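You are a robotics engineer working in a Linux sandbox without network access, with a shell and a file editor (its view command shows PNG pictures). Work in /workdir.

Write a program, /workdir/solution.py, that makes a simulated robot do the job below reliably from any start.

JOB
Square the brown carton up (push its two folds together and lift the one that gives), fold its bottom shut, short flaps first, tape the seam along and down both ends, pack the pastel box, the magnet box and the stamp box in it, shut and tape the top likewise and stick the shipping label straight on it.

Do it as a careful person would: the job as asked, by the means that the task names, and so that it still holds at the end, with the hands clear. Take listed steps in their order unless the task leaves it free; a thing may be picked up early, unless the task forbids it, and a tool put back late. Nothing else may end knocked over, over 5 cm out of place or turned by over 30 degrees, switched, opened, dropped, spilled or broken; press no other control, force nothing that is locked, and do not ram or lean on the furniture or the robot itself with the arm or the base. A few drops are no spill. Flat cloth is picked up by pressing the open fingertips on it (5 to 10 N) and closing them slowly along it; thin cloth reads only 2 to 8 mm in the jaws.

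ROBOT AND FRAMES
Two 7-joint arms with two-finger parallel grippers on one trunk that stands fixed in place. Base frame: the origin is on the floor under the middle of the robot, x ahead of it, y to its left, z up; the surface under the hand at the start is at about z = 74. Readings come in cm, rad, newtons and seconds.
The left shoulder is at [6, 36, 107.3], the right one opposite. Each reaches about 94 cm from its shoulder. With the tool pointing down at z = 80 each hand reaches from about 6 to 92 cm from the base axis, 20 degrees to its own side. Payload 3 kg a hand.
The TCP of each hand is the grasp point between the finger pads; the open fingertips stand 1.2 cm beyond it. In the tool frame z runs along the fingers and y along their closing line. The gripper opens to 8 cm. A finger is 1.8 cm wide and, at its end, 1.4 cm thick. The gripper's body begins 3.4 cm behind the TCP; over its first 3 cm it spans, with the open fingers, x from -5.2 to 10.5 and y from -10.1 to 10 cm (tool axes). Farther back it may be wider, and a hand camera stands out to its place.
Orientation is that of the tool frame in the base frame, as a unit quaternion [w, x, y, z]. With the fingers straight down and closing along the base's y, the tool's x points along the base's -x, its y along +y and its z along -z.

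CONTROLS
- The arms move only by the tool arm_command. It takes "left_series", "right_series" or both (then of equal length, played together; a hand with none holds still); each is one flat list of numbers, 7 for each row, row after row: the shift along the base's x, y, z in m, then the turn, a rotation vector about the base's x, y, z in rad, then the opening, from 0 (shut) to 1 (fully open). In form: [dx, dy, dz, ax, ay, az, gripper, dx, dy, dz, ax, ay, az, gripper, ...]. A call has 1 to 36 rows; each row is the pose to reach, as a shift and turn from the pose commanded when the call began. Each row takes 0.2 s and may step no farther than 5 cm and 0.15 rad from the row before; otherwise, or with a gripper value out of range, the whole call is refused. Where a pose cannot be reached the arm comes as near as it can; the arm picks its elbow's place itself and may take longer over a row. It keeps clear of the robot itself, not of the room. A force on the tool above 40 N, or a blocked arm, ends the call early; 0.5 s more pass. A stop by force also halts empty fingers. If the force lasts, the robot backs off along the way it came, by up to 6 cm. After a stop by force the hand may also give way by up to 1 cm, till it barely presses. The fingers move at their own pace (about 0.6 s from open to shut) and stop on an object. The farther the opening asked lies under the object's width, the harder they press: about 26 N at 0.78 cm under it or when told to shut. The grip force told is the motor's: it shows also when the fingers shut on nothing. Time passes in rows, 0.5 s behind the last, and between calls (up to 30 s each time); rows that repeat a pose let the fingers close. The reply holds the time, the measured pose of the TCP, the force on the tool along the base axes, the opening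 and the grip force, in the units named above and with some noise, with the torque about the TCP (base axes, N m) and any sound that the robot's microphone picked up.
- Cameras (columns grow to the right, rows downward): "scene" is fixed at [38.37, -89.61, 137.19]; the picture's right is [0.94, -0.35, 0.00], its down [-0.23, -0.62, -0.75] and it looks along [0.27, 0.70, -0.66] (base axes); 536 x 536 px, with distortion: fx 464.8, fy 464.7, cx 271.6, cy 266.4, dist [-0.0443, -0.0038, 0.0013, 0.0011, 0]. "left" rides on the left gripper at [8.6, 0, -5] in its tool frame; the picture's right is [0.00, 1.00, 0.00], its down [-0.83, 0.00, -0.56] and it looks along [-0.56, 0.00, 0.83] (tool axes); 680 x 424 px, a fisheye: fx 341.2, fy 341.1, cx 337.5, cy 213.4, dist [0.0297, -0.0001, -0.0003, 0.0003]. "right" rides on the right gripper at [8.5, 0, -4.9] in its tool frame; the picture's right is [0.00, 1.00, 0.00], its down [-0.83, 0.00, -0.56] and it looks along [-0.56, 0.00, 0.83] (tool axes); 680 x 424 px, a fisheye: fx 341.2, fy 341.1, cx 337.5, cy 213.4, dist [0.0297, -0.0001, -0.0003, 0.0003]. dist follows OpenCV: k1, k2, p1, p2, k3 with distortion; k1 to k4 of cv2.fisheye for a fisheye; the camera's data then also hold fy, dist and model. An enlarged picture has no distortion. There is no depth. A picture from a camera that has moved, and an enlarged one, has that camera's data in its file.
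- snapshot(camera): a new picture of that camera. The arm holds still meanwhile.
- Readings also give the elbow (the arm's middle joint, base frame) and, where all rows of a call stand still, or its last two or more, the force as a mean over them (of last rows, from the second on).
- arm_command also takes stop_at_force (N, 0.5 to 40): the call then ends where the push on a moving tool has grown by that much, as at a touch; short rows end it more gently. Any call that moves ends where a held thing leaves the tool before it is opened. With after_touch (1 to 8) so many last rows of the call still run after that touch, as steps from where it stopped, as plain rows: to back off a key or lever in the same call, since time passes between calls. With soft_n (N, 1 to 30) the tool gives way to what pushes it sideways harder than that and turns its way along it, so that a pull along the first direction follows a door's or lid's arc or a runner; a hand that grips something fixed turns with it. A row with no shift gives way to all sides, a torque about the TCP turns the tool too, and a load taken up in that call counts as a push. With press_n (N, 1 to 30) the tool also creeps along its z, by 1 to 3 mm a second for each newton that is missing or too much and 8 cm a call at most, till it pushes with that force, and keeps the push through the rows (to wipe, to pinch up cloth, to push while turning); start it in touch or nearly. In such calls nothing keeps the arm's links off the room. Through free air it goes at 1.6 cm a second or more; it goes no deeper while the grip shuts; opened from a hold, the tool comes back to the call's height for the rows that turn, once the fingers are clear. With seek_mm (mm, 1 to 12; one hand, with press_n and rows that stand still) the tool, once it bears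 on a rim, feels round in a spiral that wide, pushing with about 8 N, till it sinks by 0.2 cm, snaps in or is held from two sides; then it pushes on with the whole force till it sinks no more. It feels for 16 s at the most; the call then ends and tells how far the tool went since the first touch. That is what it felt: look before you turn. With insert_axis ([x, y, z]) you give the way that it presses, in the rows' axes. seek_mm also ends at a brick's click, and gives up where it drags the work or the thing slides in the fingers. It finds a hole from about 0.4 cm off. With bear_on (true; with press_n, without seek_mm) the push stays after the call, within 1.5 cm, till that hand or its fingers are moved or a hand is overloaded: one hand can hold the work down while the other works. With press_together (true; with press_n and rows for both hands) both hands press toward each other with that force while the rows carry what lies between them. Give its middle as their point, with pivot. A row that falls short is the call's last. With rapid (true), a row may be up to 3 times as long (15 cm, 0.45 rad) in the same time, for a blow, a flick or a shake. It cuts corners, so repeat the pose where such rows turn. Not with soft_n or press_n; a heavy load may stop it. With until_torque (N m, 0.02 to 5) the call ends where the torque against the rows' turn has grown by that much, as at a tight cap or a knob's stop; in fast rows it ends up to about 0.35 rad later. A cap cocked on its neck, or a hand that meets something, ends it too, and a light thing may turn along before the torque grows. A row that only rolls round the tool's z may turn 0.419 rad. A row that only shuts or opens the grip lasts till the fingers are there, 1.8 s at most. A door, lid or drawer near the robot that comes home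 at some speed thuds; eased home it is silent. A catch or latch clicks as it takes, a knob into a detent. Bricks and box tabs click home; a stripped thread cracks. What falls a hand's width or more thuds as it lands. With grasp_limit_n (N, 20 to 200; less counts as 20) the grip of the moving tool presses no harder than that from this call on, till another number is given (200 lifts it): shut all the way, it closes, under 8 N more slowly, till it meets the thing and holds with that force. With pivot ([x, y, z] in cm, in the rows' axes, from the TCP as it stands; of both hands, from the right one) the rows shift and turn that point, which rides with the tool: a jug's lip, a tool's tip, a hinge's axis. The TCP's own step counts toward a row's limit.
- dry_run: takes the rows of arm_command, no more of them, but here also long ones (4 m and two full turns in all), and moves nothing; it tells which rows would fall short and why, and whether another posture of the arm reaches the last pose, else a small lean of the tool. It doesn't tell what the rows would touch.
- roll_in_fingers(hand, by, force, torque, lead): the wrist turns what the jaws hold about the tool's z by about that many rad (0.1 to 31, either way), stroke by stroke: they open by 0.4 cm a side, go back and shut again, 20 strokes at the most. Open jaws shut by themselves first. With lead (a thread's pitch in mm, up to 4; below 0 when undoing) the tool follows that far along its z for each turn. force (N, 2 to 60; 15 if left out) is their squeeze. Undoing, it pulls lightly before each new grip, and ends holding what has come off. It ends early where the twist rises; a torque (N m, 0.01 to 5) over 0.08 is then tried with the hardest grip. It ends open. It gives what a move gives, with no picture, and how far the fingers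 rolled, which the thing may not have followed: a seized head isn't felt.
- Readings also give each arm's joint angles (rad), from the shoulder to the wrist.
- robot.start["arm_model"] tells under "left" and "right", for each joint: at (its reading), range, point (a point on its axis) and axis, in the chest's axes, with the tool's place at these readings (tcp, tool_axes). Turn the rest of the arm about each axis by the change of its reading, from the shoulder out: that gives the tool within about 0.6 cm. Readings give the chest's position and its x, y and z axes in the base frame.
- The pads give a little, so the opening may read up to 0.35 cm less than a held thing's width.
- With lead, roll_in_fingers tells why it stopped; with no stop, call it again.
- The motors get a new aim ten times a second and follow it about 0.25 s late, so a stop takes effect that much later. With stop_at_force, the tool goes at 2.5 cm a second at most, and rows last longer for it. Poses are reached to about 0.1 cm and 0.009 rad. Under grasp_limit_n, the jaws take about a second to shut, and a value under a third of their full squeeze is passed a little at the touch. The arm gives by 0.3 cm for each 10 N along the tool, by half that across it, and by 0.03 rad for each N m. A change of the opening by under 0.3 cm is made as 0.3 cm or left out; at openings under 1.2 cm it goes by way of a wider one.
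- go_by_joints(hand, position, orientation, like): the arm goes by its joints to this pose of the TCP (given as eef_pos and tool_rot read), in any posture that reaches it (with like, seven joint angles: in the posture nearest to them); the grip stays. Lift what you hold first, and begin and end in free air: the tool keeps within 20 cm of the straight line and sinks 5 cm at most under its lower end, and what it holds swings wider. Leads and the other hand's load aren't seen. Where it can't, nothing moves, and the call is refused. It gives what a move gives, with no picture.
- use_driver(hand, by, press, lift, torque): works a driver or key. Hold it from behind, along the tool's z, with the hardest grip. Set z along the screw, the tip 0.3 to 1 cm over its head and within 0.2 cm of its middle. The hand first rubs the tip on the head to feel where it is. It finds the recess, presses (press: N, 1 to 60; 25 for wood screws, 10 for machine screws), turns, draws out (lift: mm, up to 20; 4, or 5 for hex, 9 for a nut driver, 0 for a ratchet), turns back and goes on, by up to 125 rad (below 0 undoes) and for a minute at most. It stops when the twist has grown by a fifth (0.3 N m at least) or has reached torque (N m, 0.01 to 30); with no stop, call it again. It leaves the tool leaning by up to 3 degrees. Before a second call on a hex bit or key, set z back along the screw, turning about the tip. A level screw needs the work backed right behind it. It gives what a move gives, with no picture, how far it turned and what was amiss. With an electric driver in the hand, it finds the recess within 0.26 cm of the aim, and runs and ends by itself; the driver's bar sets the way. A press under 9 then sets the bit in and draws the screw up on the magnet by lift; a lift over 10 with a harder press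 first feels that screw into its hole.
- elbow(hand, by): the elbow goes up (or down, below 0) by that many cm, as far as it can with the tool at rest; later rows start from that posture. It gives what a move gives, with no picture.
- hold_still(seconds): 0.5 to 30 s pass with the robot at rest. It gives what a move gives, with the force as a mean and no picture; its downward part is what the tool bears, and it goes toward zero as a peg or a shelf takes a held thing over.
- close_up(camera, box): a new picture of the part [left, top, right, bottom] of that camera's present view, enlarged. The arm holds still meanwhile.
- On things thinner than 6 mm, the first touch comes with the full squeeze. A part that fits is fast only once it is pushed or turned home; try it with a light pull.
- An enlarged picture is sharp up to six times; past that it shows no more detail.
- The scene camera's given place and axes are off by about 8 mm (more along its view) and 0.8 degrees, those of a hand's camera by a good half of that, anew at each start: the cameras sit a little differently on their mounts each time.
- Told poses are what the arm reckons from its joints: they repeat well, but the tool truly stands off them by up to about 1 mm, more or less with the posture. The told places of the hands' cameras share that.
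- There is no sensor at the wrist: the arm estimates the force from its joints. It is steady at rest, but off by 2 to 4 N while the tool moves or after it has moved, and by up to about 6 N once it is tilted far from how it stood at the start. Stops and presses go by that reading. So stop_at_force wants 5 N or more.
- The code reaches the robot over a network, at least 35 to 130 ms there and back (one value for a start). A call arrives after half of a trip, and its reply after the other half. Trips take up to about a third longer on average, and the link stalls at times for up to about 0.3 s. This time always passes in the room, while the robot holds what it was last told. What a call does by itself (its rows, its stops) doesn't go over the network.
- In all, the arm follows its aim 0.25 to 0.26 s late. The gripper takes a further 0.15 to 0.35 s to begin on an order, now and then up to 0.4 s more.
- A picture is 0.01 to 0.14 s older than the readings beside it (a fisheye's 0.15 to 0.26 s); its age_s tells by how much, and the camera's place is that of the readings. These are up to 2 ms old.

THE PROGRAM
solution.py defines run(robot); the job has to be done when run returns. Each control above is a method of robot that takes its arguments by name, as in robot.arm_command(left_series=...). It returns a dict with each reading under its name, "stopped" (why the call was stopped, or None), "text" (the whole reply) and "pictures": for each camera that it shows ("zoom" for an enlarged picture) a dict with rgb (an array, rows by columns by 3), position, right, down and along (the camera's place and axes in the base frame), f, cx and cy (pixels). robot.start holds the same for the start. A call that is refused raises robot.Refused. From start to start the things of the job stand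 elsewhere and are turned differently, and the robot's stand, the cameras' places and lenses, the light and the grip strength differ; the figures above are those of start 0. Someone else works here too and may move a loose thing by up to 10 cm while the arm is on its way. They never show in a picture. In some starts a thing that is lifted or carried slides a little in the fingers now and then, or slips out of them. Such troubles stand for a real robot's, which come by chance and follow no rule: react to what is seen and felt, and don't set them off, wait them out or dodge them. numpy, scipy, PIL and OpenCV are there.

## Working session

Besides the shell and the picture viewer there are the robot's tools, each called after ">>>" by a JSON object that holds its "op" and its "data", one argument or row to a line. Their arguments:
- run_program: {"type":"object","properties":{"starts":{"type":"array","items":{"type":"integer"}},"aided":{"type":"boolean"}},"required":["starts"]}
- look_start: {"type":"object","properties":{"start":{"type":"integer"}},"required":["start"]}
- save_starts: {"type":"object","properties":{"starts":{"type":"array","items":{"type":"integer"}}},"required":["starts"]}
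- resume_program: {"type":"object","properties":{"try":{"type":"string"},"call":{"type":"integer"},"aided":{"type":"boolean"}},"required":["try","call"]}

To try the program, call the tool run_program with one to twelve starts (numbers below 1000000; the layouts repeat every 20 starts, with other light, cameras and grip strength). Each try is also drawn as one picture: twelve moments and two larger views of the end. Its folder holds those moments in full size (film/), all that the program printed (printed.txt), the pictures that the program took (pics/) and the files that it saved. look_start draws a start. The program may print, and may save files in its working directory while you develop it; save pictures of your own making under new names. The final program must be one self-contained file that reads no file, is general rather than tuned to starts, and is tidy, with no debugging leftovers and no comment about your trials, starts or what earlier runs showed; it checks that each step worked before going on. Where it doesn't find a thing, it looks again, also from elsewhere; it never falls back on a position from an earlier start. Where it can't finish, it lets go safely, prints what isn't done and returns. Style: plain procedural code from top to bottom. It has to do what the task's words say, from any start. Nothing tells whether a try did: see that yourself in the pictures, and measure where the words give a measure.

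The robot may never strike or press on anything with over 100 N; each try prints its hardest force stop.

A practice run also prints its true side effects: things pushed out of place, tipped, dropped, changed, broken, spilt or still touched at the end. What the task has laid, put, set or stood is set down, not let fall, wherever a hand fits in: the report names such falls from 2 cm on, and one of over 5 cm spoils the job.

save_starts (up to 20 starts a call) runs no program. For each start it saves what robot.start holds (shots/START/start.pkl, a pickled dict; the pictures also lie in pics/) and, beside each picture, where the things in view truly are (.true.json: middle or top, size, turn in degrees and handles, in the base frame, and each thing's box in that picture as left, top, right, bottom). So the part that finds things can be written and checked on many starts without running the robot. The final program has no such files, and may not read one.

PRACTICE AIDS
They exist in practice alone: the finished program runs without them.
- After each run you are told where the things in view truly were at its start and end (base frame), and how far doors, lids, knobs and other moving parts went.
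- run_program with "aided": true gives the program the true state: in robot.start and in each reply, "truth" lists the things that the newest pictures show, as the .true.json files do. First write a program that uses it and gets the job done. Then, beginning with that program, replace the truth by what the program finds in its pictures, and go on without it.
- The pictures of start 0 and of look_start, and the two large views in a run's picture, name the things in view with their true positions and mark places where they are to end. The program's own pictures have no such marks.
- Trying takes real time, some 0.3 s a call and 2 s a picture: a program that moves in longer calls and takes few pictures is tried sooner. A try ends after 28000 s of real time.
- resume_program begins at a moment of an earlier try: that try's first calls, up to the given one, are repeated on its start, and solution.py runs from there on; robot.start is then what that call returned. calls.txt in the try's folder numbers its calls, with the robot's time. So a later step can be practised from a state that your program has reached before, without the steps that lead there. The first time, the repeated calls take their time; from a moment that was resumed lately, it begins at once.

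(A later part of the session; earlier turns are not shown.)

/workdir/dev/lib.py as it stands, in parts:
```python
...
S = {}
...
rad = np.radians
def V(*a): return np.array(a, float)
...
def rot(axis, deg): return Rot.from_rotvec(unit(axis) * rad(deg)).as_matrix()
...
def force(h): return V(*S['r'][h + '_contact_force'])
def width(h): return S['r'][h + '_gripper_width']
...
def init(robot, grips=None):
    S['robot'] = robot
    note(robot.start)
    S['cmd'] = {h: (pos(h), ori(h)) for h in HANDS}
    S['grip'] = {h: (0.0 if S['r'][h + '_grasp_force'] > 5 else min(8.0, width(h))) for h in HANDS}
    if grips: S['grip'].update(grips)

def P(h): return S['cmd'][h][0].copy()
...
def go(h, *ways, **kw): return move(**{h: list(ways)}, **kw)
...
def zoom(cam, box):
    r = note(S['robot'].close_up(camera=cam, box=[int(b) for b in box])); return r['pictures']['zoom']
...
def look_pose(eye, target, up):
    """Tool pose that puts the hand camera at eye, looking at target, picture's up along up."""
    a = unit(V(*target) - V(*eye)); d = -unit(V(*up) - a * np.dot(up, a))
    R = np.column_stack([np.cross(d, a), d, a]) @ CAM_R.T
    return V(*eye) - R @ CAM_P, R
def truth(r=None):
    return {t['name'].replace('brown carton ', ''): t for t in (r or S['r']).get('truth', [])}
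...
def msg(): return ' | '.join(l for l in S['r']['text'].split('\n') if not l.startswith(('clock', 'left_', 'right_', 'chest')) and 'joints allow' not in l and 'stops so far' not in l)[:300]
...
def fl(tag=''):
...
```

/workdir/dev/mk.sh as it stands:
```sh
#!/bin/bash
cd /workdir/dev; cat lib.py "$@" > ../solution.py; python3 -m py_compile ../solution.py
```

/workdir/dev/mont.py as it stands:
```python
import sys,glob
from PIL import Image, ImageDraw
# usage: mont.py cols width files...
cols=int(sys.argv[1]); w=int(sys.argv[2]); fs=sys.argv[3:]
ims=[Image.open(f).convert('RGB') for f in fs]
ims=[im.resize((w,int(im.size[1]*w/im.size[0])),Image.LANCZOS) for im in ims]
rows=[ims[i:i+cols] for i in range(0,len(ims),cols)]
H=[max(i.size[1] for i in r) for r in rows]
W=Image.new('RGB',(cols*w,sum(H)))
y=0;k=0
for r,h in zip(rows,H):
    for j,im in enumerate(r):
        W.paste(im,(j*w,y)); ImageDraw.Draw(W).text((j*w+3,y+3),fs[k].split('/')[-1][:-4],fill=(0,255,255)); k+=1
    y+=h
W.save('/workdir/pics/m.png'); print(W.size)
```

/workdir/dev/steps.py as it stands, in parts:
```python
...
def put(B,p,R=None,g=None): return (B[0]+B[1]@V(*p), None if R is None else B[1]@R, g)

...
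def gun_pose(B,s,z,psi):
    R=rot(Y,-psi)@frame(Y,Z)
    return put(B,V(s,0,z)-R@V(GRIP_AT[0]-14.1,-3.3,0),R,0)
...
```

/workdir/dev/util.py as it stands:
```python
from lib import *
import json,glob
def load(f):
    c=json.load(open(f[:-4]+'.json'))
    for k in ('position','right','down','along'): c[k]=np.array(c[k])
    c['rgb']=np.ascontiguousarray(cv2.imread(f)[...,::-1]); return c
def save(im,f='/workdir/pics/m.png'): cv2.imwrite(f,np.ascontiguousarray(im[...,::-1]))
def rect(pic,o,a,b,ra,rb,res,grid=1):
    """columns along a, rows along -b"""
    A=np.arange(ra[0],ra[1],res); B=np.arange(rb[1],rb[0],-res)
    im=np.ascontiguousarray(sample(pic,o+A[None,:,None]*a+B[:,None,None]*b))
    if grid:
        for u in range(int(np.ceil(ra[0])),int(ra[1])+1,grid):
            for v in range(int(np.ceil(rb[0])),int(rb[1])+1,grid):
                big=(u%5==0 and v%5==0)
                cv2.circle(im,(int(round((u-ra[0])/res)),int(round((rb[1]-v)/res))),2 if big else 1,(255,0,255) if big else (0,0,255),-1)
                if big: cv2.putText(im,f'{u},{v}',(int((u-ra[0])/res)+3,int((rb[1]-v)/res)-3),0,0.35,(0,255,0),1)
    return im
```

>>> {"op": "resume_program", "data": {
  "try": "runs/024_start12",
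  "call": 103,
  "aided": true
}}

```text
start 12: the program ran to its end; ended at 221 s after 25 calls; force stops 0; side effects: parcel gun is still touched; picture: runs/025_start12/film.png
truly, at the start (base frame, cm): brown carton middle [45.3, -21.1, 74.2], turned -91.0 degrees; pastel box middle [35.9, 8.7, 75.3], turned -77.0 degrees; brown carton inside top [40.8, -21.0, 81.8], turned -91.0 degrees; magnet box middle [46.0, -1.3, 75.6], turned 80.0 degrees; stamp box middle [59.0, -2.4, 75.8], turned 85.0 degrees; shipping label middle [51.2, 12.8, 81.5], turned -90.0 degrees; brown carton back top flap middle [53.8, -36.3, 75.1], turned to 0.0 degrees (shut 90.0, open 0.0); brown carton back wall middle [44.9, -36.1, 75.1], turned to 178.0 degrees (shut 90.0, open 0.0); carton leaflet middle [76.6, -24.3, 87.3], turned -90.0 degrees; brown carton right wall middle [44.9, -39.6, 74.4], turned to 2.0 degrees (shut 90.0, open 0.0); brown carton front top flap middle [54.1, -21.3, 74.2], turned to 0.0 degrees (shut 90.0, open 0.0); brown carton left top flap middle [53.8, -17.8, 74.8], turned to 0.0 degrees (shut 90.0, open 0.0); label feeder middle [53.8, 12.8, 77.7], turned -90.0 degrees; brown carton left wall middle [45.3, -17.6, 74.8], turned to 2.0 degrees (shut 90.0, open 0.0); brown carton back bottom flap middle [36.1, -35.9, 75.1], turned to 0.0 degrees (shut 90.0, open 0.0); brown carton right bottom flap middle [36.4, -39.4, 74.4], turned to -0.0 degrees (shut 90.0, open 0.0)
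truly, at the end (base frame, cm): brown carton middle [54.1, -26.2, 86.6], turned 22.0 degrees; brown carton inside top [51.2, -19.1, 91.1], turned 22.0 degrees; magnet box middle [46.0, -1.3, 75.6], turned 80.0 degrees; stamp box middle [59.0, -2.4, 75.8], turned 85.0 degrees; shipping label middle [51.2, 12.8, 81.5], turned -90.0 degrees; red tape gun middle [34.0, -26.1, 98.9], turned 15.0 degrees; brown carton left wall middle [40.9, -23.2, 86.6], turned to 89.0 degrees (shut 90.0, open 0.0); brown carton back bottom flap middle [50.0, -15.4, 91.7], turned to 90.3 degrees (shut 90.0, open 0.0); brown carton left top flap middle [40.9, -23.2, 78.2], turned to 0.0 degrees (shut 90.0, open 0.0); brown carton back wall middle [48.5, -11.9, 86.6], turned to 91.0 degrees (shut 90.0, open 0.0); brown carton front bottom flap middle [52.7, -22.7, 91.7], turned to 90.3 degrees (shut 90.0, open 0.0); brown carton back top flap middle [48.6, -11.9, 77.8], turned to 1.3 degrees (shut 90.0, open 0.0); brown carton front top flap middle [54.1, -26.2, 77.8], turned to 0.3 degrees (shut 90.0, open 0.0); brown carton right wall middle [61.7, -14.8, 86.6], turned to 89.0 degrees (shut 90.0, open 0.0); brown carton right top flap middle [61.7, -14.9, 78.2], turned to 0.0 degrees (shut 90.0, open 0.0); label feeder middle [53.8, 12.8, 77.7], turned -90.0 degrees
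truly, parts that move: brown carton back top flap turns from 90 (shut) to 0 (open) degrees: 0 at the start, 0 to 3.4 on the way, 1.3 at the end; brown carton back wall turns from 90 (shut) to 0 (open) degrees: 178 at the start, 91 to 178 on the way, 91 at the end; brown carton right wall turns from 90 (shut) to 0 (open) degrees: 2 at the start, 2 to 89 on the way, 89 at the end; brown carton front top flap turns from 90 (shut) to 0 (open) degrees: 0 at the start, 0 to 0.8 on the way, 0.3 at the end; brown carton left top flap turns from 90 (shut) to 0 (open) degrees: 0 at the start, 0 to 0 on the way, 0 at the end; brown carton left wall turns from 90 (shut) to 0 (open) degrees: 2 at the start, 2 to 89 on the way, 89 at the end; brown carton back bottom flap turns from 90 (shut) to 0 (open) degrees: 0 at the start, 0 to 90.3 on the way, 90.3 at the end; brown carton right bottom flap turns from 90 (shut) to 0 (open) degrees: -0 at the start, -0 to -0 on the way, -0 at the end
(-12.9, 17.8, 62) F[-2.0, 1.4, -2.0] T0.48 w2.19 [0.0, 8.1] 
(-12.9, 17, 62) F[-2.8, 0.0, -2.2] T0.46 w2.19 [0.0, 8.1] 
(-12.9, 16.2, 62) F[-1.9, 0.8, -2.1] T0.37 w2.19 [0.0, 8.1] 
(-12.9, 15.4, 62) F[-2.9, 1.0, -2.7] T0.34 w2.19 [0.0, 8.1] 
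(-12.9, 14.6, 62) F[-2.8, 1.2, -2.2] T0.37 w2.19 [0.0, 8.1] 
(-12.7, 14.6, 62) F[-6.3, 1.7, -1.3] T0.58 w2.19 [0.0, 8.1] 
(-12.5, 14.6, 62) F[-12.1, 1.8, 0.8] T0.86 w2.19 [0.1, 8.1] heard: rip
(-12.5, 13.8, 62) F[-9.7, 0.6, 1.3] T0.79 w2.19 [0.1, 8.1] 
(-12.5, 13, 62) F[-7.4, 2.1, 0.4] T0.67 w2.19 [0.1, 8.1] 
(-12.5, 12.2, 62) F[-8.3, 2.1, -0.7] T0.74 w2.19 [0.1, 8.1] 
(-12.5, 11.4, 62) F[-9.4, 1.0, -0.7] T0.58 w2.19 [0.1, 8.1] 
(-14, 11.4, 62) F[-2.3, 0.4, -3.4] T0.29 w2.19 [0.2, 8.3] 
(-14, 11.4, 45) F[-2.1, 1.8, -2.6] T0.45 w2.19 [0.2, 8.3] 
(-14, 11.4, 30) F[-3.4, -0.3, -3.8] T0.22 w2.19 [0.2, 8.3] 
(-14, 11.4, 15) F[-4.8, -1.9, -3.3] T0.21 w2.19 [2.4, 8.2] 
(-15, 10, 15) F[-2.6, -2.5, 1.3] T0.16 w2.19 [2.9, 8.1] 
(-17, 10, 15) F[0.2, -2.4, -3.3] T0.2 w2.19 [2.9, 8.1]
```

```bash
cd /workdir; python3 dev/mont.py 3 440 runs/025_start12/pics/*zoom.png
```

```text
(1320, 880)
```

View /workdir/pics/m.png

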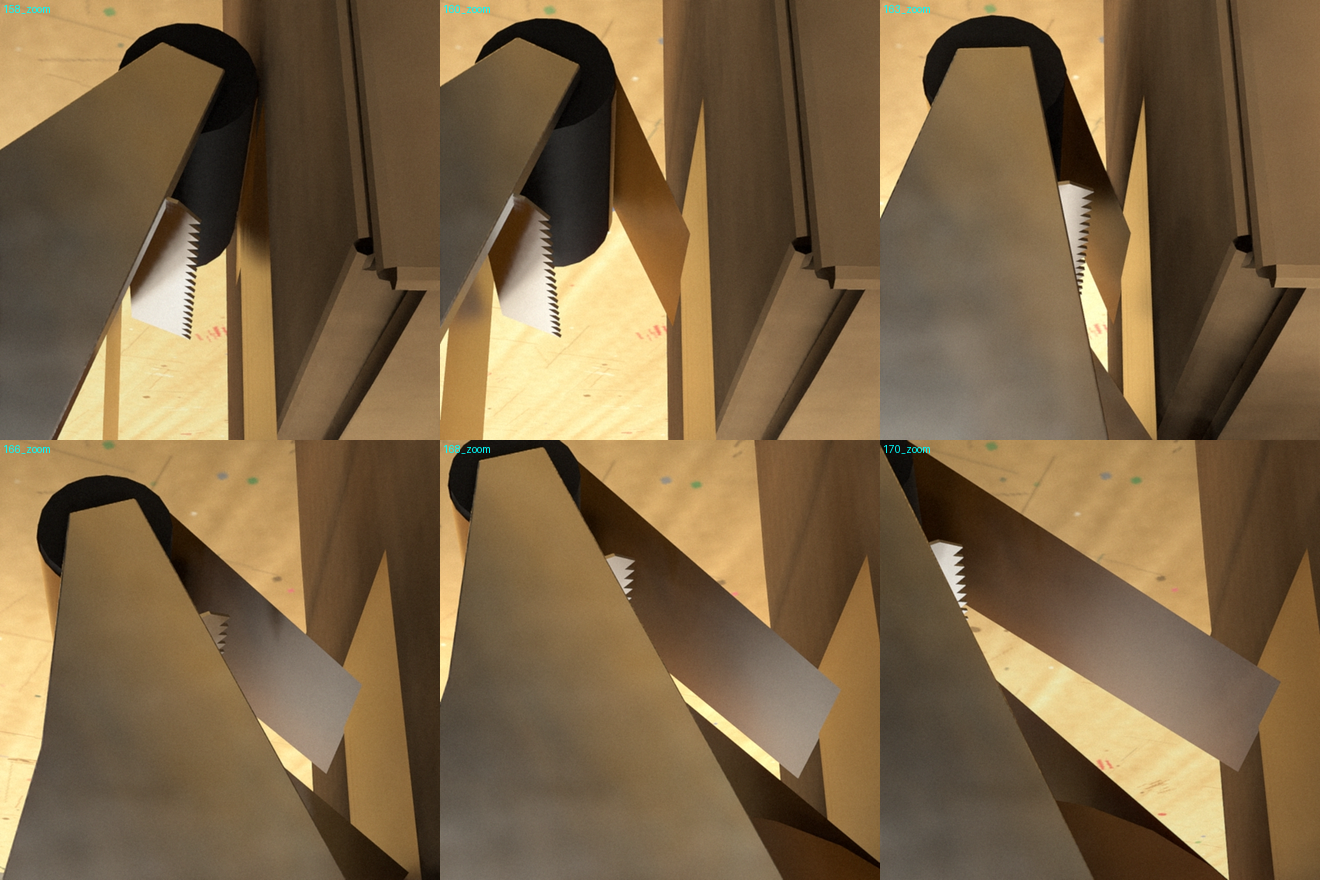

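```bash
cd /workdir; python3 - <<'E'
import sys; sys.path.insert(0,'dev')
from util import *
ims=[]
def wall(f,c,yaw,s):
    R=rot(Z,yaw); p=load(f)
    return rect(p,V(*c,74)+R[:,0]*11.36*s,R[:,1]*s,Z,(-6,6),(6,20),0.03)
fs=sorted(glob.glob('runs/025_start12/pics/*zoom.png')); gs=sorted(glob.glob('runs/024_start12/pics/*zoom.png'))
ims=[wall(fs[-1],(51.3,-19.0),22,-1),wall(gs[0],(49.35,-19.55),22,-1),wall(gs[1],(49.35,-19.55),22,1)]
save(np.hstack(ims))
E
cat runs/025_start12/calls.txt | sed -n '104,116p' | tr '\n' ';'
```

```text
104 198.8 s arm_command;105 199.6 s arm_command;106 200.4 s arm_command;107 201.2 s arm_command;108 202.0 s arm_command;109 202.8 s arm_command;110 203.6 s arm_command;111 204.5 s arm_command;112 205.3 s arm_command;113 206.1 s arm_command;114 206.9 s arm_command;115 208.2 s arm_command;116 210.0 s arm_command;
```

View /workdir/pics/m.png

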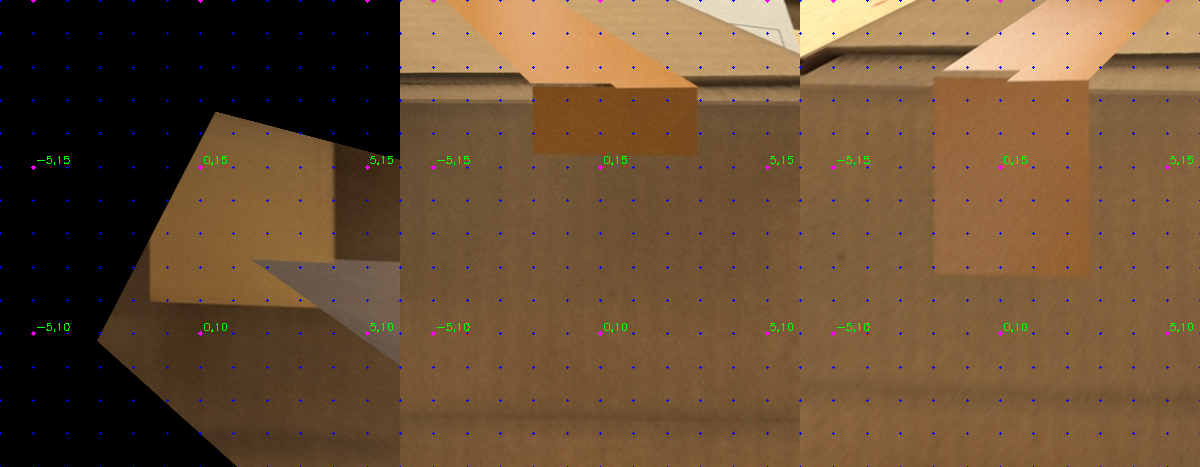

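```bash
cd /workdir/dev; cat > e17.py <<'E'
def run(robot):
    init(robot,{'left':8,'right':0})
    B=(V(48.55,-20.55,74),rot(Z,20))
    def run_to(*a):
        go('right',*[gun_pose(B,*w) for w in a],step=0.8,turn=0.06); T=truth()
        print(np.round(a[-1],1),f"F{np.round(B[1].T@force('right'),1).tolist()} T{np.round((B[1].T@V(*S['r']['right_wrist_torque']))[1],2)} w{width('right')}",np.round(B[1].T@(V(*T['back wall']['centre'])-B[0]),1).tolist()[:2] if 'back wall' in T else '',msg()[:60])
    def blade(psi): return -11.25-max(1.25,2.87*np.cos(rad(22.5+psi)))
    for p in (50,42,36,30,25): run_to((blade(p),11.4,p))
    for z in (10.6,9.8,9,8.2,7.4,6): run_to((blade(25),z,25))
    run_to((-15,6,25)); run_to((-17,6,25))
    go('left',(P('left')+V(0,3,8),))
    go('left',look_pose(put(B,(-17,15,22))[0],put(B,(-12,0,12))[0],-Z)); zoom('left',[237,113,437,313])
E
./mk.sh steps.py e17.py
```

```text
(no output)
```

>>> {"op": "resume_program", "data": {
  "try": "runs/025_start12",
  "call": 114,
  "aided": true
}}

```text
start 12: the program ran to its end; ended at 225 s after 16 calls; force stops 1, the hardest at 40 N; side effects: parcel gun is still touched; picture: runs/026_start12/film.png
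truly, at the start (base frame, cm): brown carton middle [45.3, -21.1, 74.2], turned -91.0 degrees; pastel box middle [35.9, 8.7, 75.3], turned -77.0 degrees; brown carton inside top [40.8, -21.0, 81.8], turned -91.0 degrees; magnet box middle [46.0, -1.3, 75.6], turned 80.0 degrees; stamp box middle [59.0, -2.4, 75.8], turned 85.0 degrees; shipping label middle [51.2, 12.8, 81.5], turned -90.0 degrees; brown carton back top flap middle [53.8, -36.3, 75.1], turned to 0.0 degrees (shut 90.0, open 0.0); brown carton back wall middle [44.9, -36.1, 75.1], turned to 178.0 degrees (shut 90.0, open 0.0); carton leaflet middle [76.6, -24.3, 87.3], turned -90.0 degrees; brown carton right wall middle [44.9, -39.6, 74.4], turned to 2.0 degrees (shut 90.0, open 0.0); brown carton front top flap middle [54.1, -21.3, 74.2], turned to 0.0 degrees (shut 90.0, open 0.0); brown carton left top flap middle [53.8, -17.8, 74.8], turned to 0.0 degrees (shut 90.0, open 0.0); label feeder middle [53.8, 12.8, 77.7], turned -90.0 degrees; brown carton left wall middle [45.3, -17.6, 74.8], turned to 2.0 degrees (shut 90.0, open 0.0); brown carton back bottom flap middle [36.1, -35.9, 75.1], turned to 0.0 degrees (shut 90.0, open 0.0); brown carton right bottom flap middle [36.4, -39.4, 74.4], turned to -0.0 degrees (shut 90.0, open 0.0)
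truly, at the end (base frame, cm): brown carton middle [55.9, -25.6, 86.6], turned 27.0 degrees; brown carton inside top [52.4, -18.8, 91.1], turned 27.0 degrees; magnet box middle [46.0, -1.3, 75.6], turned 80.0 degrees; stamp box middle [59.0, -2.4, 75.8], turned 85.0 degrees; shipping label middle [51.2, 12.8, 81.5], turned -90.0 degrees; red tape gun middle [31.0, -26.9, 95.2], turned 22.0 degrees; brown carton left wall middle [42.5, -23.8, 86.6], turned to 89.1 degrees (shut 90.0, open 0.0); brown carton left bottom flap middle [45.9, -22.1, 91.3], turned to 90.0 degrees (shut 90.0, open 0.0); brown carton back bottom flap middle [50.8, -15.2, 91.7], turned to 90.3 degrees (shut 90.0, open 0.0); brown carton back wall middle [49.1, -11.8, 86.6], turned to 90.9 degrees (shut 90.0, open 0.0); brown carton left top flap middle [42.5, -23.8, 78.2], turned to 0.0 degrees (shut 90.0, open 0.0); brown carton front bottom flap middle [54.1, -22.2, 91.7], turned to 90.2 degrees (shut 90.0, open 0.0); brown carton back top flap middle [49.1, -11.9, 77.8], turned to 0.5 degrees (shut 90.0, open 0.0); brown carton right top flap middle [62.5, -13.7, 78.2], turned to 0.0 degrees (shut 90.0, open 0.0); label feeder middle [53.8, 12.8, 77.7], turned -90.0 degrees; carton leaflet middle [76.6, -24.3, 87.3], turned -90.0 degrees
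truly, parts that move: brown carton back top flap turns from 90 (shut) to 0 (open) degrees: 0 at the start, 0 to 7.6 on the way, 0.5 at the end; brown carton back wall turns from 90 (shut) to 0 (open) degrees: 178 at the start, 90.9 to 178 on the way, 90.9 at the end; brown carton right wall turns from 90 (shut) to 0 (open) degrees: 2 at the start, 2 to 2 on the way, 2 at the end; brown carton front top flap turns from 90 (shut) to 0 (open) degrees: 0 at the start, 0 to 0 on the way, 0 at the end; brown carton left top flap turns from 90 (shut) to 0 (open) degrees: 0 at the start, 0 to 0 on the way, 0 at the end; brown carton left wall turns from 90 (shut) to 0 (open) degrees: 2 at the start, 2 to 89.1 on the way, 89.1 at the end; brown carton back bottom flap turns from 90 (shut) to 0 (open) degrees: 0 at the start, 0 to 90.3 on the way, 90.3 at the end; brown carton right bottom flap turns from 90 (shut) to 0 (open) degrees: -0 at the start, -0 to -0 on the way, -0 at the end
[-12.5  11.4  50. ] F[-6.9, 2.2, -3.1] T0.76 w2.21 [0.1, 8.1] 
[-12.5  11.4  42. ] F[-6.7, -0.1, -2.9] T0.94 w2.21 [0.1, 8.1] 
[-12.7  11.4  36. ] F[-14.2, 0.6, 3.8] T0.86 w2.22 [0.1, 8.1] 
[-13.   11.4  30. ] F[-17.7, 0.2, 8.5] T1.05 w2.26 [0.3, 8.0] 
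[-13.2  11.4  25. ] F[-18.4, 1.5, 14.7] T1.1 w2.34 [0.3, 8.0] 
[-13.2  10.6  25. ] F[-16.7, 0.7, 13.4] T0.72 w2.38 [0.8, 8.2] 
[-13.2   9.8  25. ] F[-17.8, 1.1, 12.8] T0.72 w2.3 [1.4, 8.5] 
[-13.2   9.   25. ] F[-27.0, -0.7, 20.7] T0.67 w2.22 [1.8, 8.6] 
[-13.2   8.2  25. ] F[-2.6, 0.3, -2.5] T0.17 w2.21 [2.2, 8.1] stopped in row 1 (right hand): the force on the tool passed 
[-13.2   7.4  25. ] F[-6.6, 1.1, 1.8] T0.16 w2.21 [3.0, 8.0] 
[-13.2   6.   25. ] F[-5.4, 0.8, -1.8] T0.41 w2.19 [3.5, 8.0] heard: snap
[-15   6  25] F[-1.2, 1.3, -3.3] T0.3 w2.19 [3.5, 8.0] 
[-17   6  25] F[-2.4, 0.4, -1.9] T0.2 w2.19 [3.5, 8.0]
```

```bash
cd /workdir; python3 dev/mont.py 1 440 runs/026_start12/pics/*zoom.png
```

```text
(440, 440)
```

View /workdir/pics/m.png

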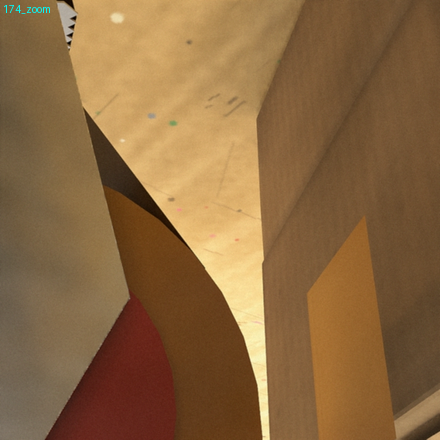

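```bash
cd /workdir/dev; cat > e18.py <<'E'
def run(robot):
    init(robot,{'left':8,'right':0})
    B=(V(48.55,-20.55,74),rot(Z,20))
    def run_to(*a):
        go('right',*[gun_pose(B,*w) for w in a],step=0.8,turn=0.06); T=truth()
        print(np.round(a[-1],1),f"F{np.round(B[1].T@force('right'),1).tolist()} T{np.round((B[1].T@V(*S['r']['right_wrist_torque']))[1],2)}",np.round(B[1].T@(V(*T['back wall']['centre'])-B[0]),1).tolist()[:2] if 'back wall' in T else '',msg()[:60])
        return 'snap' in msg()
    run_to((-12.5,13.4,58)); run_to((-13.2,13.4,58),(-13.2,13.4,46))
    for z in (12.4,11.6,10.8,10,9.3,8.6):
        if run_to((-13.2,z,46)): break
    else:
        for s,p in ((-13.7,43),(-14.2,40),(-15.2,35),(-17,25),(-20,12),(-23,-3),(-26,-18)):
            if run_to((s,8.6,p)): break
    go('right',(P('right')-B[1][:,0]*3,))
    go('left',(P('left')+V(0,3,8),))
    go('left',look_pose(put(B,(-20,17,20))[0],put(B,(-12,0,12))[0],-Z)); zoom('left',[237,113,437,313])
E
./mk.sh steps.py e18.py
```

```text
(no output)
```

>>> {"op": "resume_program", "data": {
  "try": "runs/025_start12",
  "call": 110,
  "aided": true
}}

```text
start 12: the program ran to its end; ended at 224 s after 18 calls; force stops 0; side effects: parcel gun is still touched; picture: runs/027_start12/film.png
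truly, at the start (base frame, cm): brown carton middle [45.3, -21.1, 74.2], turned -91.0 degrees; pastel box middle [35.9, 8.7, 75.3], turned -77.0 degrees; brown carton inside top [40.8, -21.0, 81.8], turned -91.0 degrees; magnet box middle [46.0, -1.3, 75.6], turned 80.0 degrees; stamp box middle [59.0, -2.4, 75.8], turned 85.0 degrees; shipping label middle [51.2, 12.8, 81.5], turned -90.0 degrees; brown carton back top flap middle [53.8, -36.3, 75.1], turned to 0.0 degrees (shut 90.0, open 0.0); brown carton back wall middle [44.9, -36.1, 75.1], turned to 178.0 degrees (shut 90.0, open 0.0); carton leaflet middle [76.6, -24.3, 87.3], turned -90.0 degrees; brown carton right wall middle [44.9, -39.6, 74.4], turned to 2.0 degrees (shut 90.0, open 0.0); brown carton front top flap middle [54.1, -21.3, 74.2], turned to 0.0 degrees (shut 90.0, open 0.0); brown carton left top flap middle [53.8, -17.8, 74.8], turned to 0.0 degrees (shut 90.0, open 0.0); label feeder middle [53.8, 12.8, 77.7], turned -90.0 degrees; brown carton left wall middle [45.3, -17.6, 74.8], turned to 2.0 degrees (shut 90.0, open 0.0); brown carton back bottom flap middle [36.1, -35.9, 75.1], turned to 0.0 degrees (shut 90.0, open 0.0); brown carton right bottom flap middle [36.4, -39.4, 74.4], turned to -0.0 degrees (shut 90.0, open 0.0)
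truly, at the end (base frame, cm): brown carton middle [50.9, -27.1, 86.6], turned 20.0 degrees; pastel box middle [35.9, 8.7, 75.3], turned -77.0 degrees; brown carton inside top [48.2, -19.9, 91.1], turned 20.0 degrees; magnet box middle [46.0, -1.3, 75.6], turned 80.0 degrees; stamp box middle [59.0, -2.4, 75.8], turned 85.0 degrees; shipping label middle [51.2, 12.8, 81.5], turned -90.0 degrees; red tape gun middle [29.8, -27.4, 96.4], turned -154.0 degrees; brown carton left wall middle [37.8, -23.7, 86.6], turned to 89.0 degrees (shut 90.0, open 0.0); brown carton left bottom flap middle [41.4, -22.5, 91.3], turned to 90.0 degrees (shut 90.0, open 0.0); brown carton back bottom flap middle [47.1, -16.2, 91.7], turned to 90.3 degrees (shut 90.0, open 0.0); brown carton back wall middle [45.8, -12.6, 86.6], turned to 91.0 degrees (shut 90.0, open 0.0); brown carton left top flap middle [37.8, -23.7, 78.2], turned to 0.0 degrees (shut 90.0, open 0.0); brown carton front bottom flap middle [49.6, -23.5, 91.7], turned to 90.3 degrees (shut 90.0, open 0.0); brown carton back top flap middle [45.8, -12.7, 77.8], turned to 1.4 degrees (shut 90.0, open 0.0); brown carton right top flap middle [58.8, -16.0, 78.2], turned to 0.0 degrees (shut 90.0, open 0.0); label feeder middle [53.8, 12.8, 77.7], turned -90.0 degrees
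truly, parts that move: brown carton back top flap turns from 90 (shut) to 0 (open) degrees: 0 at the start, 0 to 3.4 on the way, 1.4 at the end; brown carton back wall turns from 90 (shut) to 0 (open) degrees: 178 at the start, 91 to 178 on the way, 91 at the end; brown carton right wall turns from 90 (shut) to 0 (open) degrees: 2 at the start, 2 to 2 on the way, 2 at the end; brown carton front top flap turns from 90 (shut) to 0 (open) degrees: 0 at the start, 0 to 0 on the way, 0 at the end; brown carton left top flap turns from 90 (shut) to 0 (open) degrees: 0 at the start, 0 to 0 on the way, 0 at the end; brown carton left wall turns from 90 (shut) to 0 (open) degrees: 2 at the start, 2 to 89 on the way, 89 at the end; brown carton back bottom flap turns from 90 (shut) to 0 (open) degrees: 0 at the start, 0 to 90.3 on the way, 90.3 at the end; brown carton right bottom flap turns from 90 (shut) to 0 (open) degrees: -0 at the start, -0 to -0 on the way, -0 at the end
[-12.5  13.4  58. ] F[-9.1, 1.0, -0.4] T0.83 [0.1, 8.0] 
[-13.2  13.4  46. ] F[-3.2, 1.7, -4.7] T0.26 [0.1, 8.0] 
[-13.2  12.4  46. ] F[-2.3, 1.0, -3.3] T0.3 [0.1, 8.0] 
[-13.2  11.6  46. ] F[-2.7, 0.9, -2.6] T0.22 [0.1, 8.0] 
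[-13.2  10.8  46. ] F[-2.6, 1.1, -3.2] T0.14 [0.1, 8.0] 
[-13.2  10.   46. ] F[-1.5, 0.8, -2.4] T0.23 [0.1, 8.0] 
[-13.2   9.3  46. ] F[-2.0, 0.6, -2.4] T0.19 [0.1, 8.0] 
[-13.2   8.6  46. ] F[-1.7, 0.9, -3.1] T0.28 [0.1, 8.0] 
[-13.7   8.6  43. ] F[-3.0, 0.2, -3.0] T0.33 [0.1, 8.0] 
[-14.2   8.6  40. ] F[-3.5, 1.3, -3.0] T0.41 [0.1, 8.0] 
[-15.2   8.6  35. ] F[-2.9, 0.8, -4.0] T0.35 [0.1, 8.0] 
[-17.    8.6  25. ] F[-2.9, 0.9, -3.2] T0.13 [0.1, 8.0] 
[-20.    8.6  12. ] F[-2.8, 0.2, -3.0] T0.06 [0.1, 8.0] 
[-23.    8.6  -3. ] F[-16.1, 0.9, 9.3] T0.38 [0.1, 8.1] heard: snap
```

```bash
cd /workdir/dev; cat > e19.py <<'E'
def run(robot):
    init(robot,{'left':8,'right':0})
    B=(V(48.55,-20.55,74),rot(Z,20))
    def run_to(*a,step=0.8,turn=0.06,q=False):
        go('right',*[gun_pose(B,*w) for w in a],step=step,turn=turn)
        F=B[1].T@force('right')
        if not q or 'snap' in msg(): print(' ',a[-1],f"F{F[0]:.0f},{F[2]:.0f}",msg()[:30],end=';')
        return 'snap' in msg()
    def lay(first=False):
        if not first: run_to((-20,16.4,40),(-14,16.4,58),step=2,turn=0.12,q=True); run_to((-12.5,16.4,58),q=True)
        run_to((-12.5,13.4,58)); run_to((-13.3,13.4,58),q=True)
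    def fallback():
        if run_to((-17,12,50),(-27,12,15),step=2,turn=0.12): return
        for p in (0,-10,-20,-30,-40):
            if run_to((-27,12,p)): return
        for s in (-27.7,-28.4,-31):
            if run_to((s,12,-40)): return
    print('T1',end=''); lay(True); run_to((-13.2,13.4,46),q=True)
    if not run_to((-13.2,8.6,46),step=2.5): fallback()
    print('\nT2',end=''); lay(); run_to((-13.4,13.4,35),q=True)
    if not run_to((-13.4,10.6,35),step=1.5): fallback()
    print('\nT3',end=''); lay(); run_to((-13.8,13.4,22),q=True)
    if not (run_to((-13.8,12.7,22)) or run_to((-13.8,12.2,22)) or run_to((-13.8,11.7,22))): fallback()
    print('\nT4',end=''); lay(); fallback()
    print('\nT5',end=''); lay(); run_to((-13.3,9,58),q=True)
    if not (run_to((-13.3,9,44)) or run_to((-13.3,7.5,44),step=2)): fallback()
    fl()
E
./mk.sh steps.py e19.py
```

```text
(no output)
```

>>> {"op": "resume_program", "data": {
  "try": "runs/025_start12",
  "call": 110,
  "aided": true
}}

```text
start 12: the program ran to its end; ended at 298 s after 58 calls; force stops 5, the hardest at 65 N; side effects: parcel gun is still touched; parcel front bottom is still touched; picture: runs/028_start12/film.png
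truly, at the start (base frame, cm): brown carton middle [45.3, -21.1, 74.2], turned -91.0 degrees; pastel box middle [35.9, 8.7, 75.3], turned -77.0 degrees; brown carton inside top [40.8, -21.0, 81.8], turned -91.0 degrees; magnet box middle [46.0, -1.3, 75.6], turned 80.0 degrees; stamp box middle [59.0, -2.4, 75.8], turned 85.0 degrees; shipping label middle [51.2, 12.8, 81.5], turned -90.0 degrees; brown carton back top flap middle [53.8, -36.3, 75.1], turned to 0.0 degrees (shut 90.0, open 0.0); brown carton back wall middle [44.9, -36.1, 75.1], turned to 178.0 degrees (shut 90.0, open 0.0); carton leaflet middle [76.6, -24.3, 87.3], turned -90.0 degrees; brown carton right wall middle [44.9, -39.6, 74.4], turned to 2.0 degrees (shut 90.0, open 0.0); brown carton front top flap middle [54.1, -21.3, 74.2], turned to 0.0 degrees (shut 90.0, open 0.0); brown carton left top flap middle [53.8, -17.8, 74.8], turned to 0.0 degrees (shut 90.0, open 0.0); label feeder middle [53.8, 12.8, 77.7], turned -90.0 degrees; brown carton left wall middle [45.3, -17.6, 74.8], turned to 2.0 degrees (shut 90.0, open 0.0); brown carton back bottom flap middle [36.1, -35.9, 75.1], turned to 0.0 degrees (shut 90.0, open 0.0); brown carton right bottom flap middle [36.4, -39.4, 74.4], turned to -0.0 degrees (shut 90.0, open 0.0)
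truly, at the end (base frame, cm): brown carton middle [52.3, -31.7, 88.5], turned 21.0 degrees; pastel box middle [35.9, 8.7, 75.3], turned -77.0 degrees; magnet box middle [46.0, -1.3, 75.6], turned 80.0 degrees; stamp box middle [59.0, -2.4, 75.8], turned 85.0 degrees; shipping label middle [51.2, 12.8, 81.5], turned -90.0 degrees; brown carton back wall middle [47.1, -17.2, 88.5], turned to 90.9 degrees (shut 90.0, open 0.0); red tape gun middle [32.0, -26.8, 94.0], turned -154.0 degrees; brown carton back bottom flap middle [47.5, -21.1, 93.5], turned to 90.2 degrees (shut 90.0, open 0.0); brown carton right bottom flap middle [55.6, -22.2, 94.5], turned to 90.4 degrees (shut 90.0, open 0.0); brown carton left bottom flap middle [42.1, -27.4, 91.6], turned to 90.2 degrees (shut 90.0, open 0.0); brown carton back top flap middle [48.7, -16.6, 79.8], turned to -0.5 degrees (shut 90.0, open 0.0); brown carton left wall middle [39.5, -28.3, 86.3], turned to 89.1 degrees (shut 90.0, open 0.0); brown carton front bottom flap middle [50.0, -28.4, 93.4], turned to 90.4 degrees (shut 90.0, open 0.0); brown carton right top flap middle [61.6, -20.0, 82.4], turned to 0.0 degrees (shut 90.0, open 0.0); brown carton left top flap middle [41.0, -27.7, 78.0], turned to 0.0 degrees (shut 90.0, open 0.0); brown carton front top flap middle [54.0, -31.0, 79.8], turned to 1.0 degrees (shut 90.0, open 0.0)
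truly, parts that move: brown carton back top flap turns from 90 (shut) to 0 (open) degrees: 0 at the start, -1.4 to 3.3 on the way, -0.5 at the end; brown carton back wall turns from 90 (shut) to 0 (open) degrees: 178 at the start, 90.9 to 178 on the way, 90.9 at the end; brown carton right wall turns from 90 (shut) to 0 (open) degrees: 2 at the start, 2 to 2 on the way, 2 at the end; brown carton front top flap turns from 90 (shut) to 0 (open) degrees: 0 at the start, 0 to 1.8 on the way, 1 at the end; brown carton left top flap turns from 90 (shut) to 0 (open) degrees: 0 at the start, 0 to 0 on the way, 0 at the end; brown carton left wall turns from 90 (shut) to 0 (open) degrees: 2 at the start, 2 to 89.1 on the way, 89.1 at the end; brown carton back bottom flap turns from 90 (shut) to 0 (open) degrees: 0 at the start, 0 to 90.3 on the way, 90.2 at the end; brown carton right bottom flap turns from 90 (shut) to 0 (open) degrees: -0 at the start, -0 to 90.4 on the way, 90.4 at the end
T1  (-12.5, 13.4, 58) F-9,-0 ;  (-13.2, 8.6, 46) F-3,-2 ;  (-27, 12, 15) F-2,-4 heard: snap;
T2  (-12.5, 13.4, 58) F-9,-1 heard: rip;  (-13.4, 10.6, 35) F-17,6 ;  (-27, 12, 15) F-3,-4 heard: snap;
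T3  (-12.5, 13.4, 58) F-9,-2 heard: rip;  (-13.8, 13.4, 22) F-1,-3 heard: snap;  (-13.8, 12.7, 22) F-8,4 ;  (-13.8, 12.2, 22) F-13,9 ;  (-13.8, 11.7, 22) F-16,14 ;  (-27, 12, 15) F-3,-4 ;  (-27, 12, 0) F-3,-2 ;  (-27, 12, -10) F-2,-4 ;  (-27, 12, -20) F-2,-3 ;  (-27, 12, -30) F-11,-1 ;  (-27, 12, -40) F-2,-1 stopped in row 5 (right hand):;  (-27.7, 12, -40) F-4,-3 stopped in row 2 (right hand):;  (-28.4, 12, -40) F-3,-2 stopped in row 2 (right hand):;  (-31, 12, -40) F6,27 ;
T4  (-12.5, 13.4, 58) F-2,-2 ;  (-27, 12, 15) F-3,-4 ;  (-27, 12, 0) F-4,-3 ;  (-27, 12, -10) F-3,-3 ;  (-27, 12, -20) F-2,-2 ;  (-27, 12, -30) F-3,-3 ;  (-27, 12, -40) F-1,-2 stopped in row 5 (right hand):;  (-27.7, 12, -40) F2,28 ;  (-28.4, 12, -40) F1,30 ;  (-31, 12, -40) F-4,30 ;
T5  (-12.5, 13.4, 58) F-3,-2 ;  (-13.3, 9, 44) F-3,-4 ;  (-13.3, 7.5, 44) F-2,-2 ;  (-27, 12, 15) F-2,-3 ;  (-27, 12, 0) F-3,-3 ;  (-27, 12, -10) F-4,-3 ;  (-27, 12, -20) F-4,-3 ;  (-27, 12, -30) F-1,-2 ;  (-27, 12, -40) F-2,-4 stopped in row 5 (right hand):;  (-27.7, 12, -40) F3,28 ;  (-28.4, 12, -40) F2,31 ;  (-31, 12, -40) F-5,33 ; nopose b:?,?,90,90 t:0,0,1,-0
```

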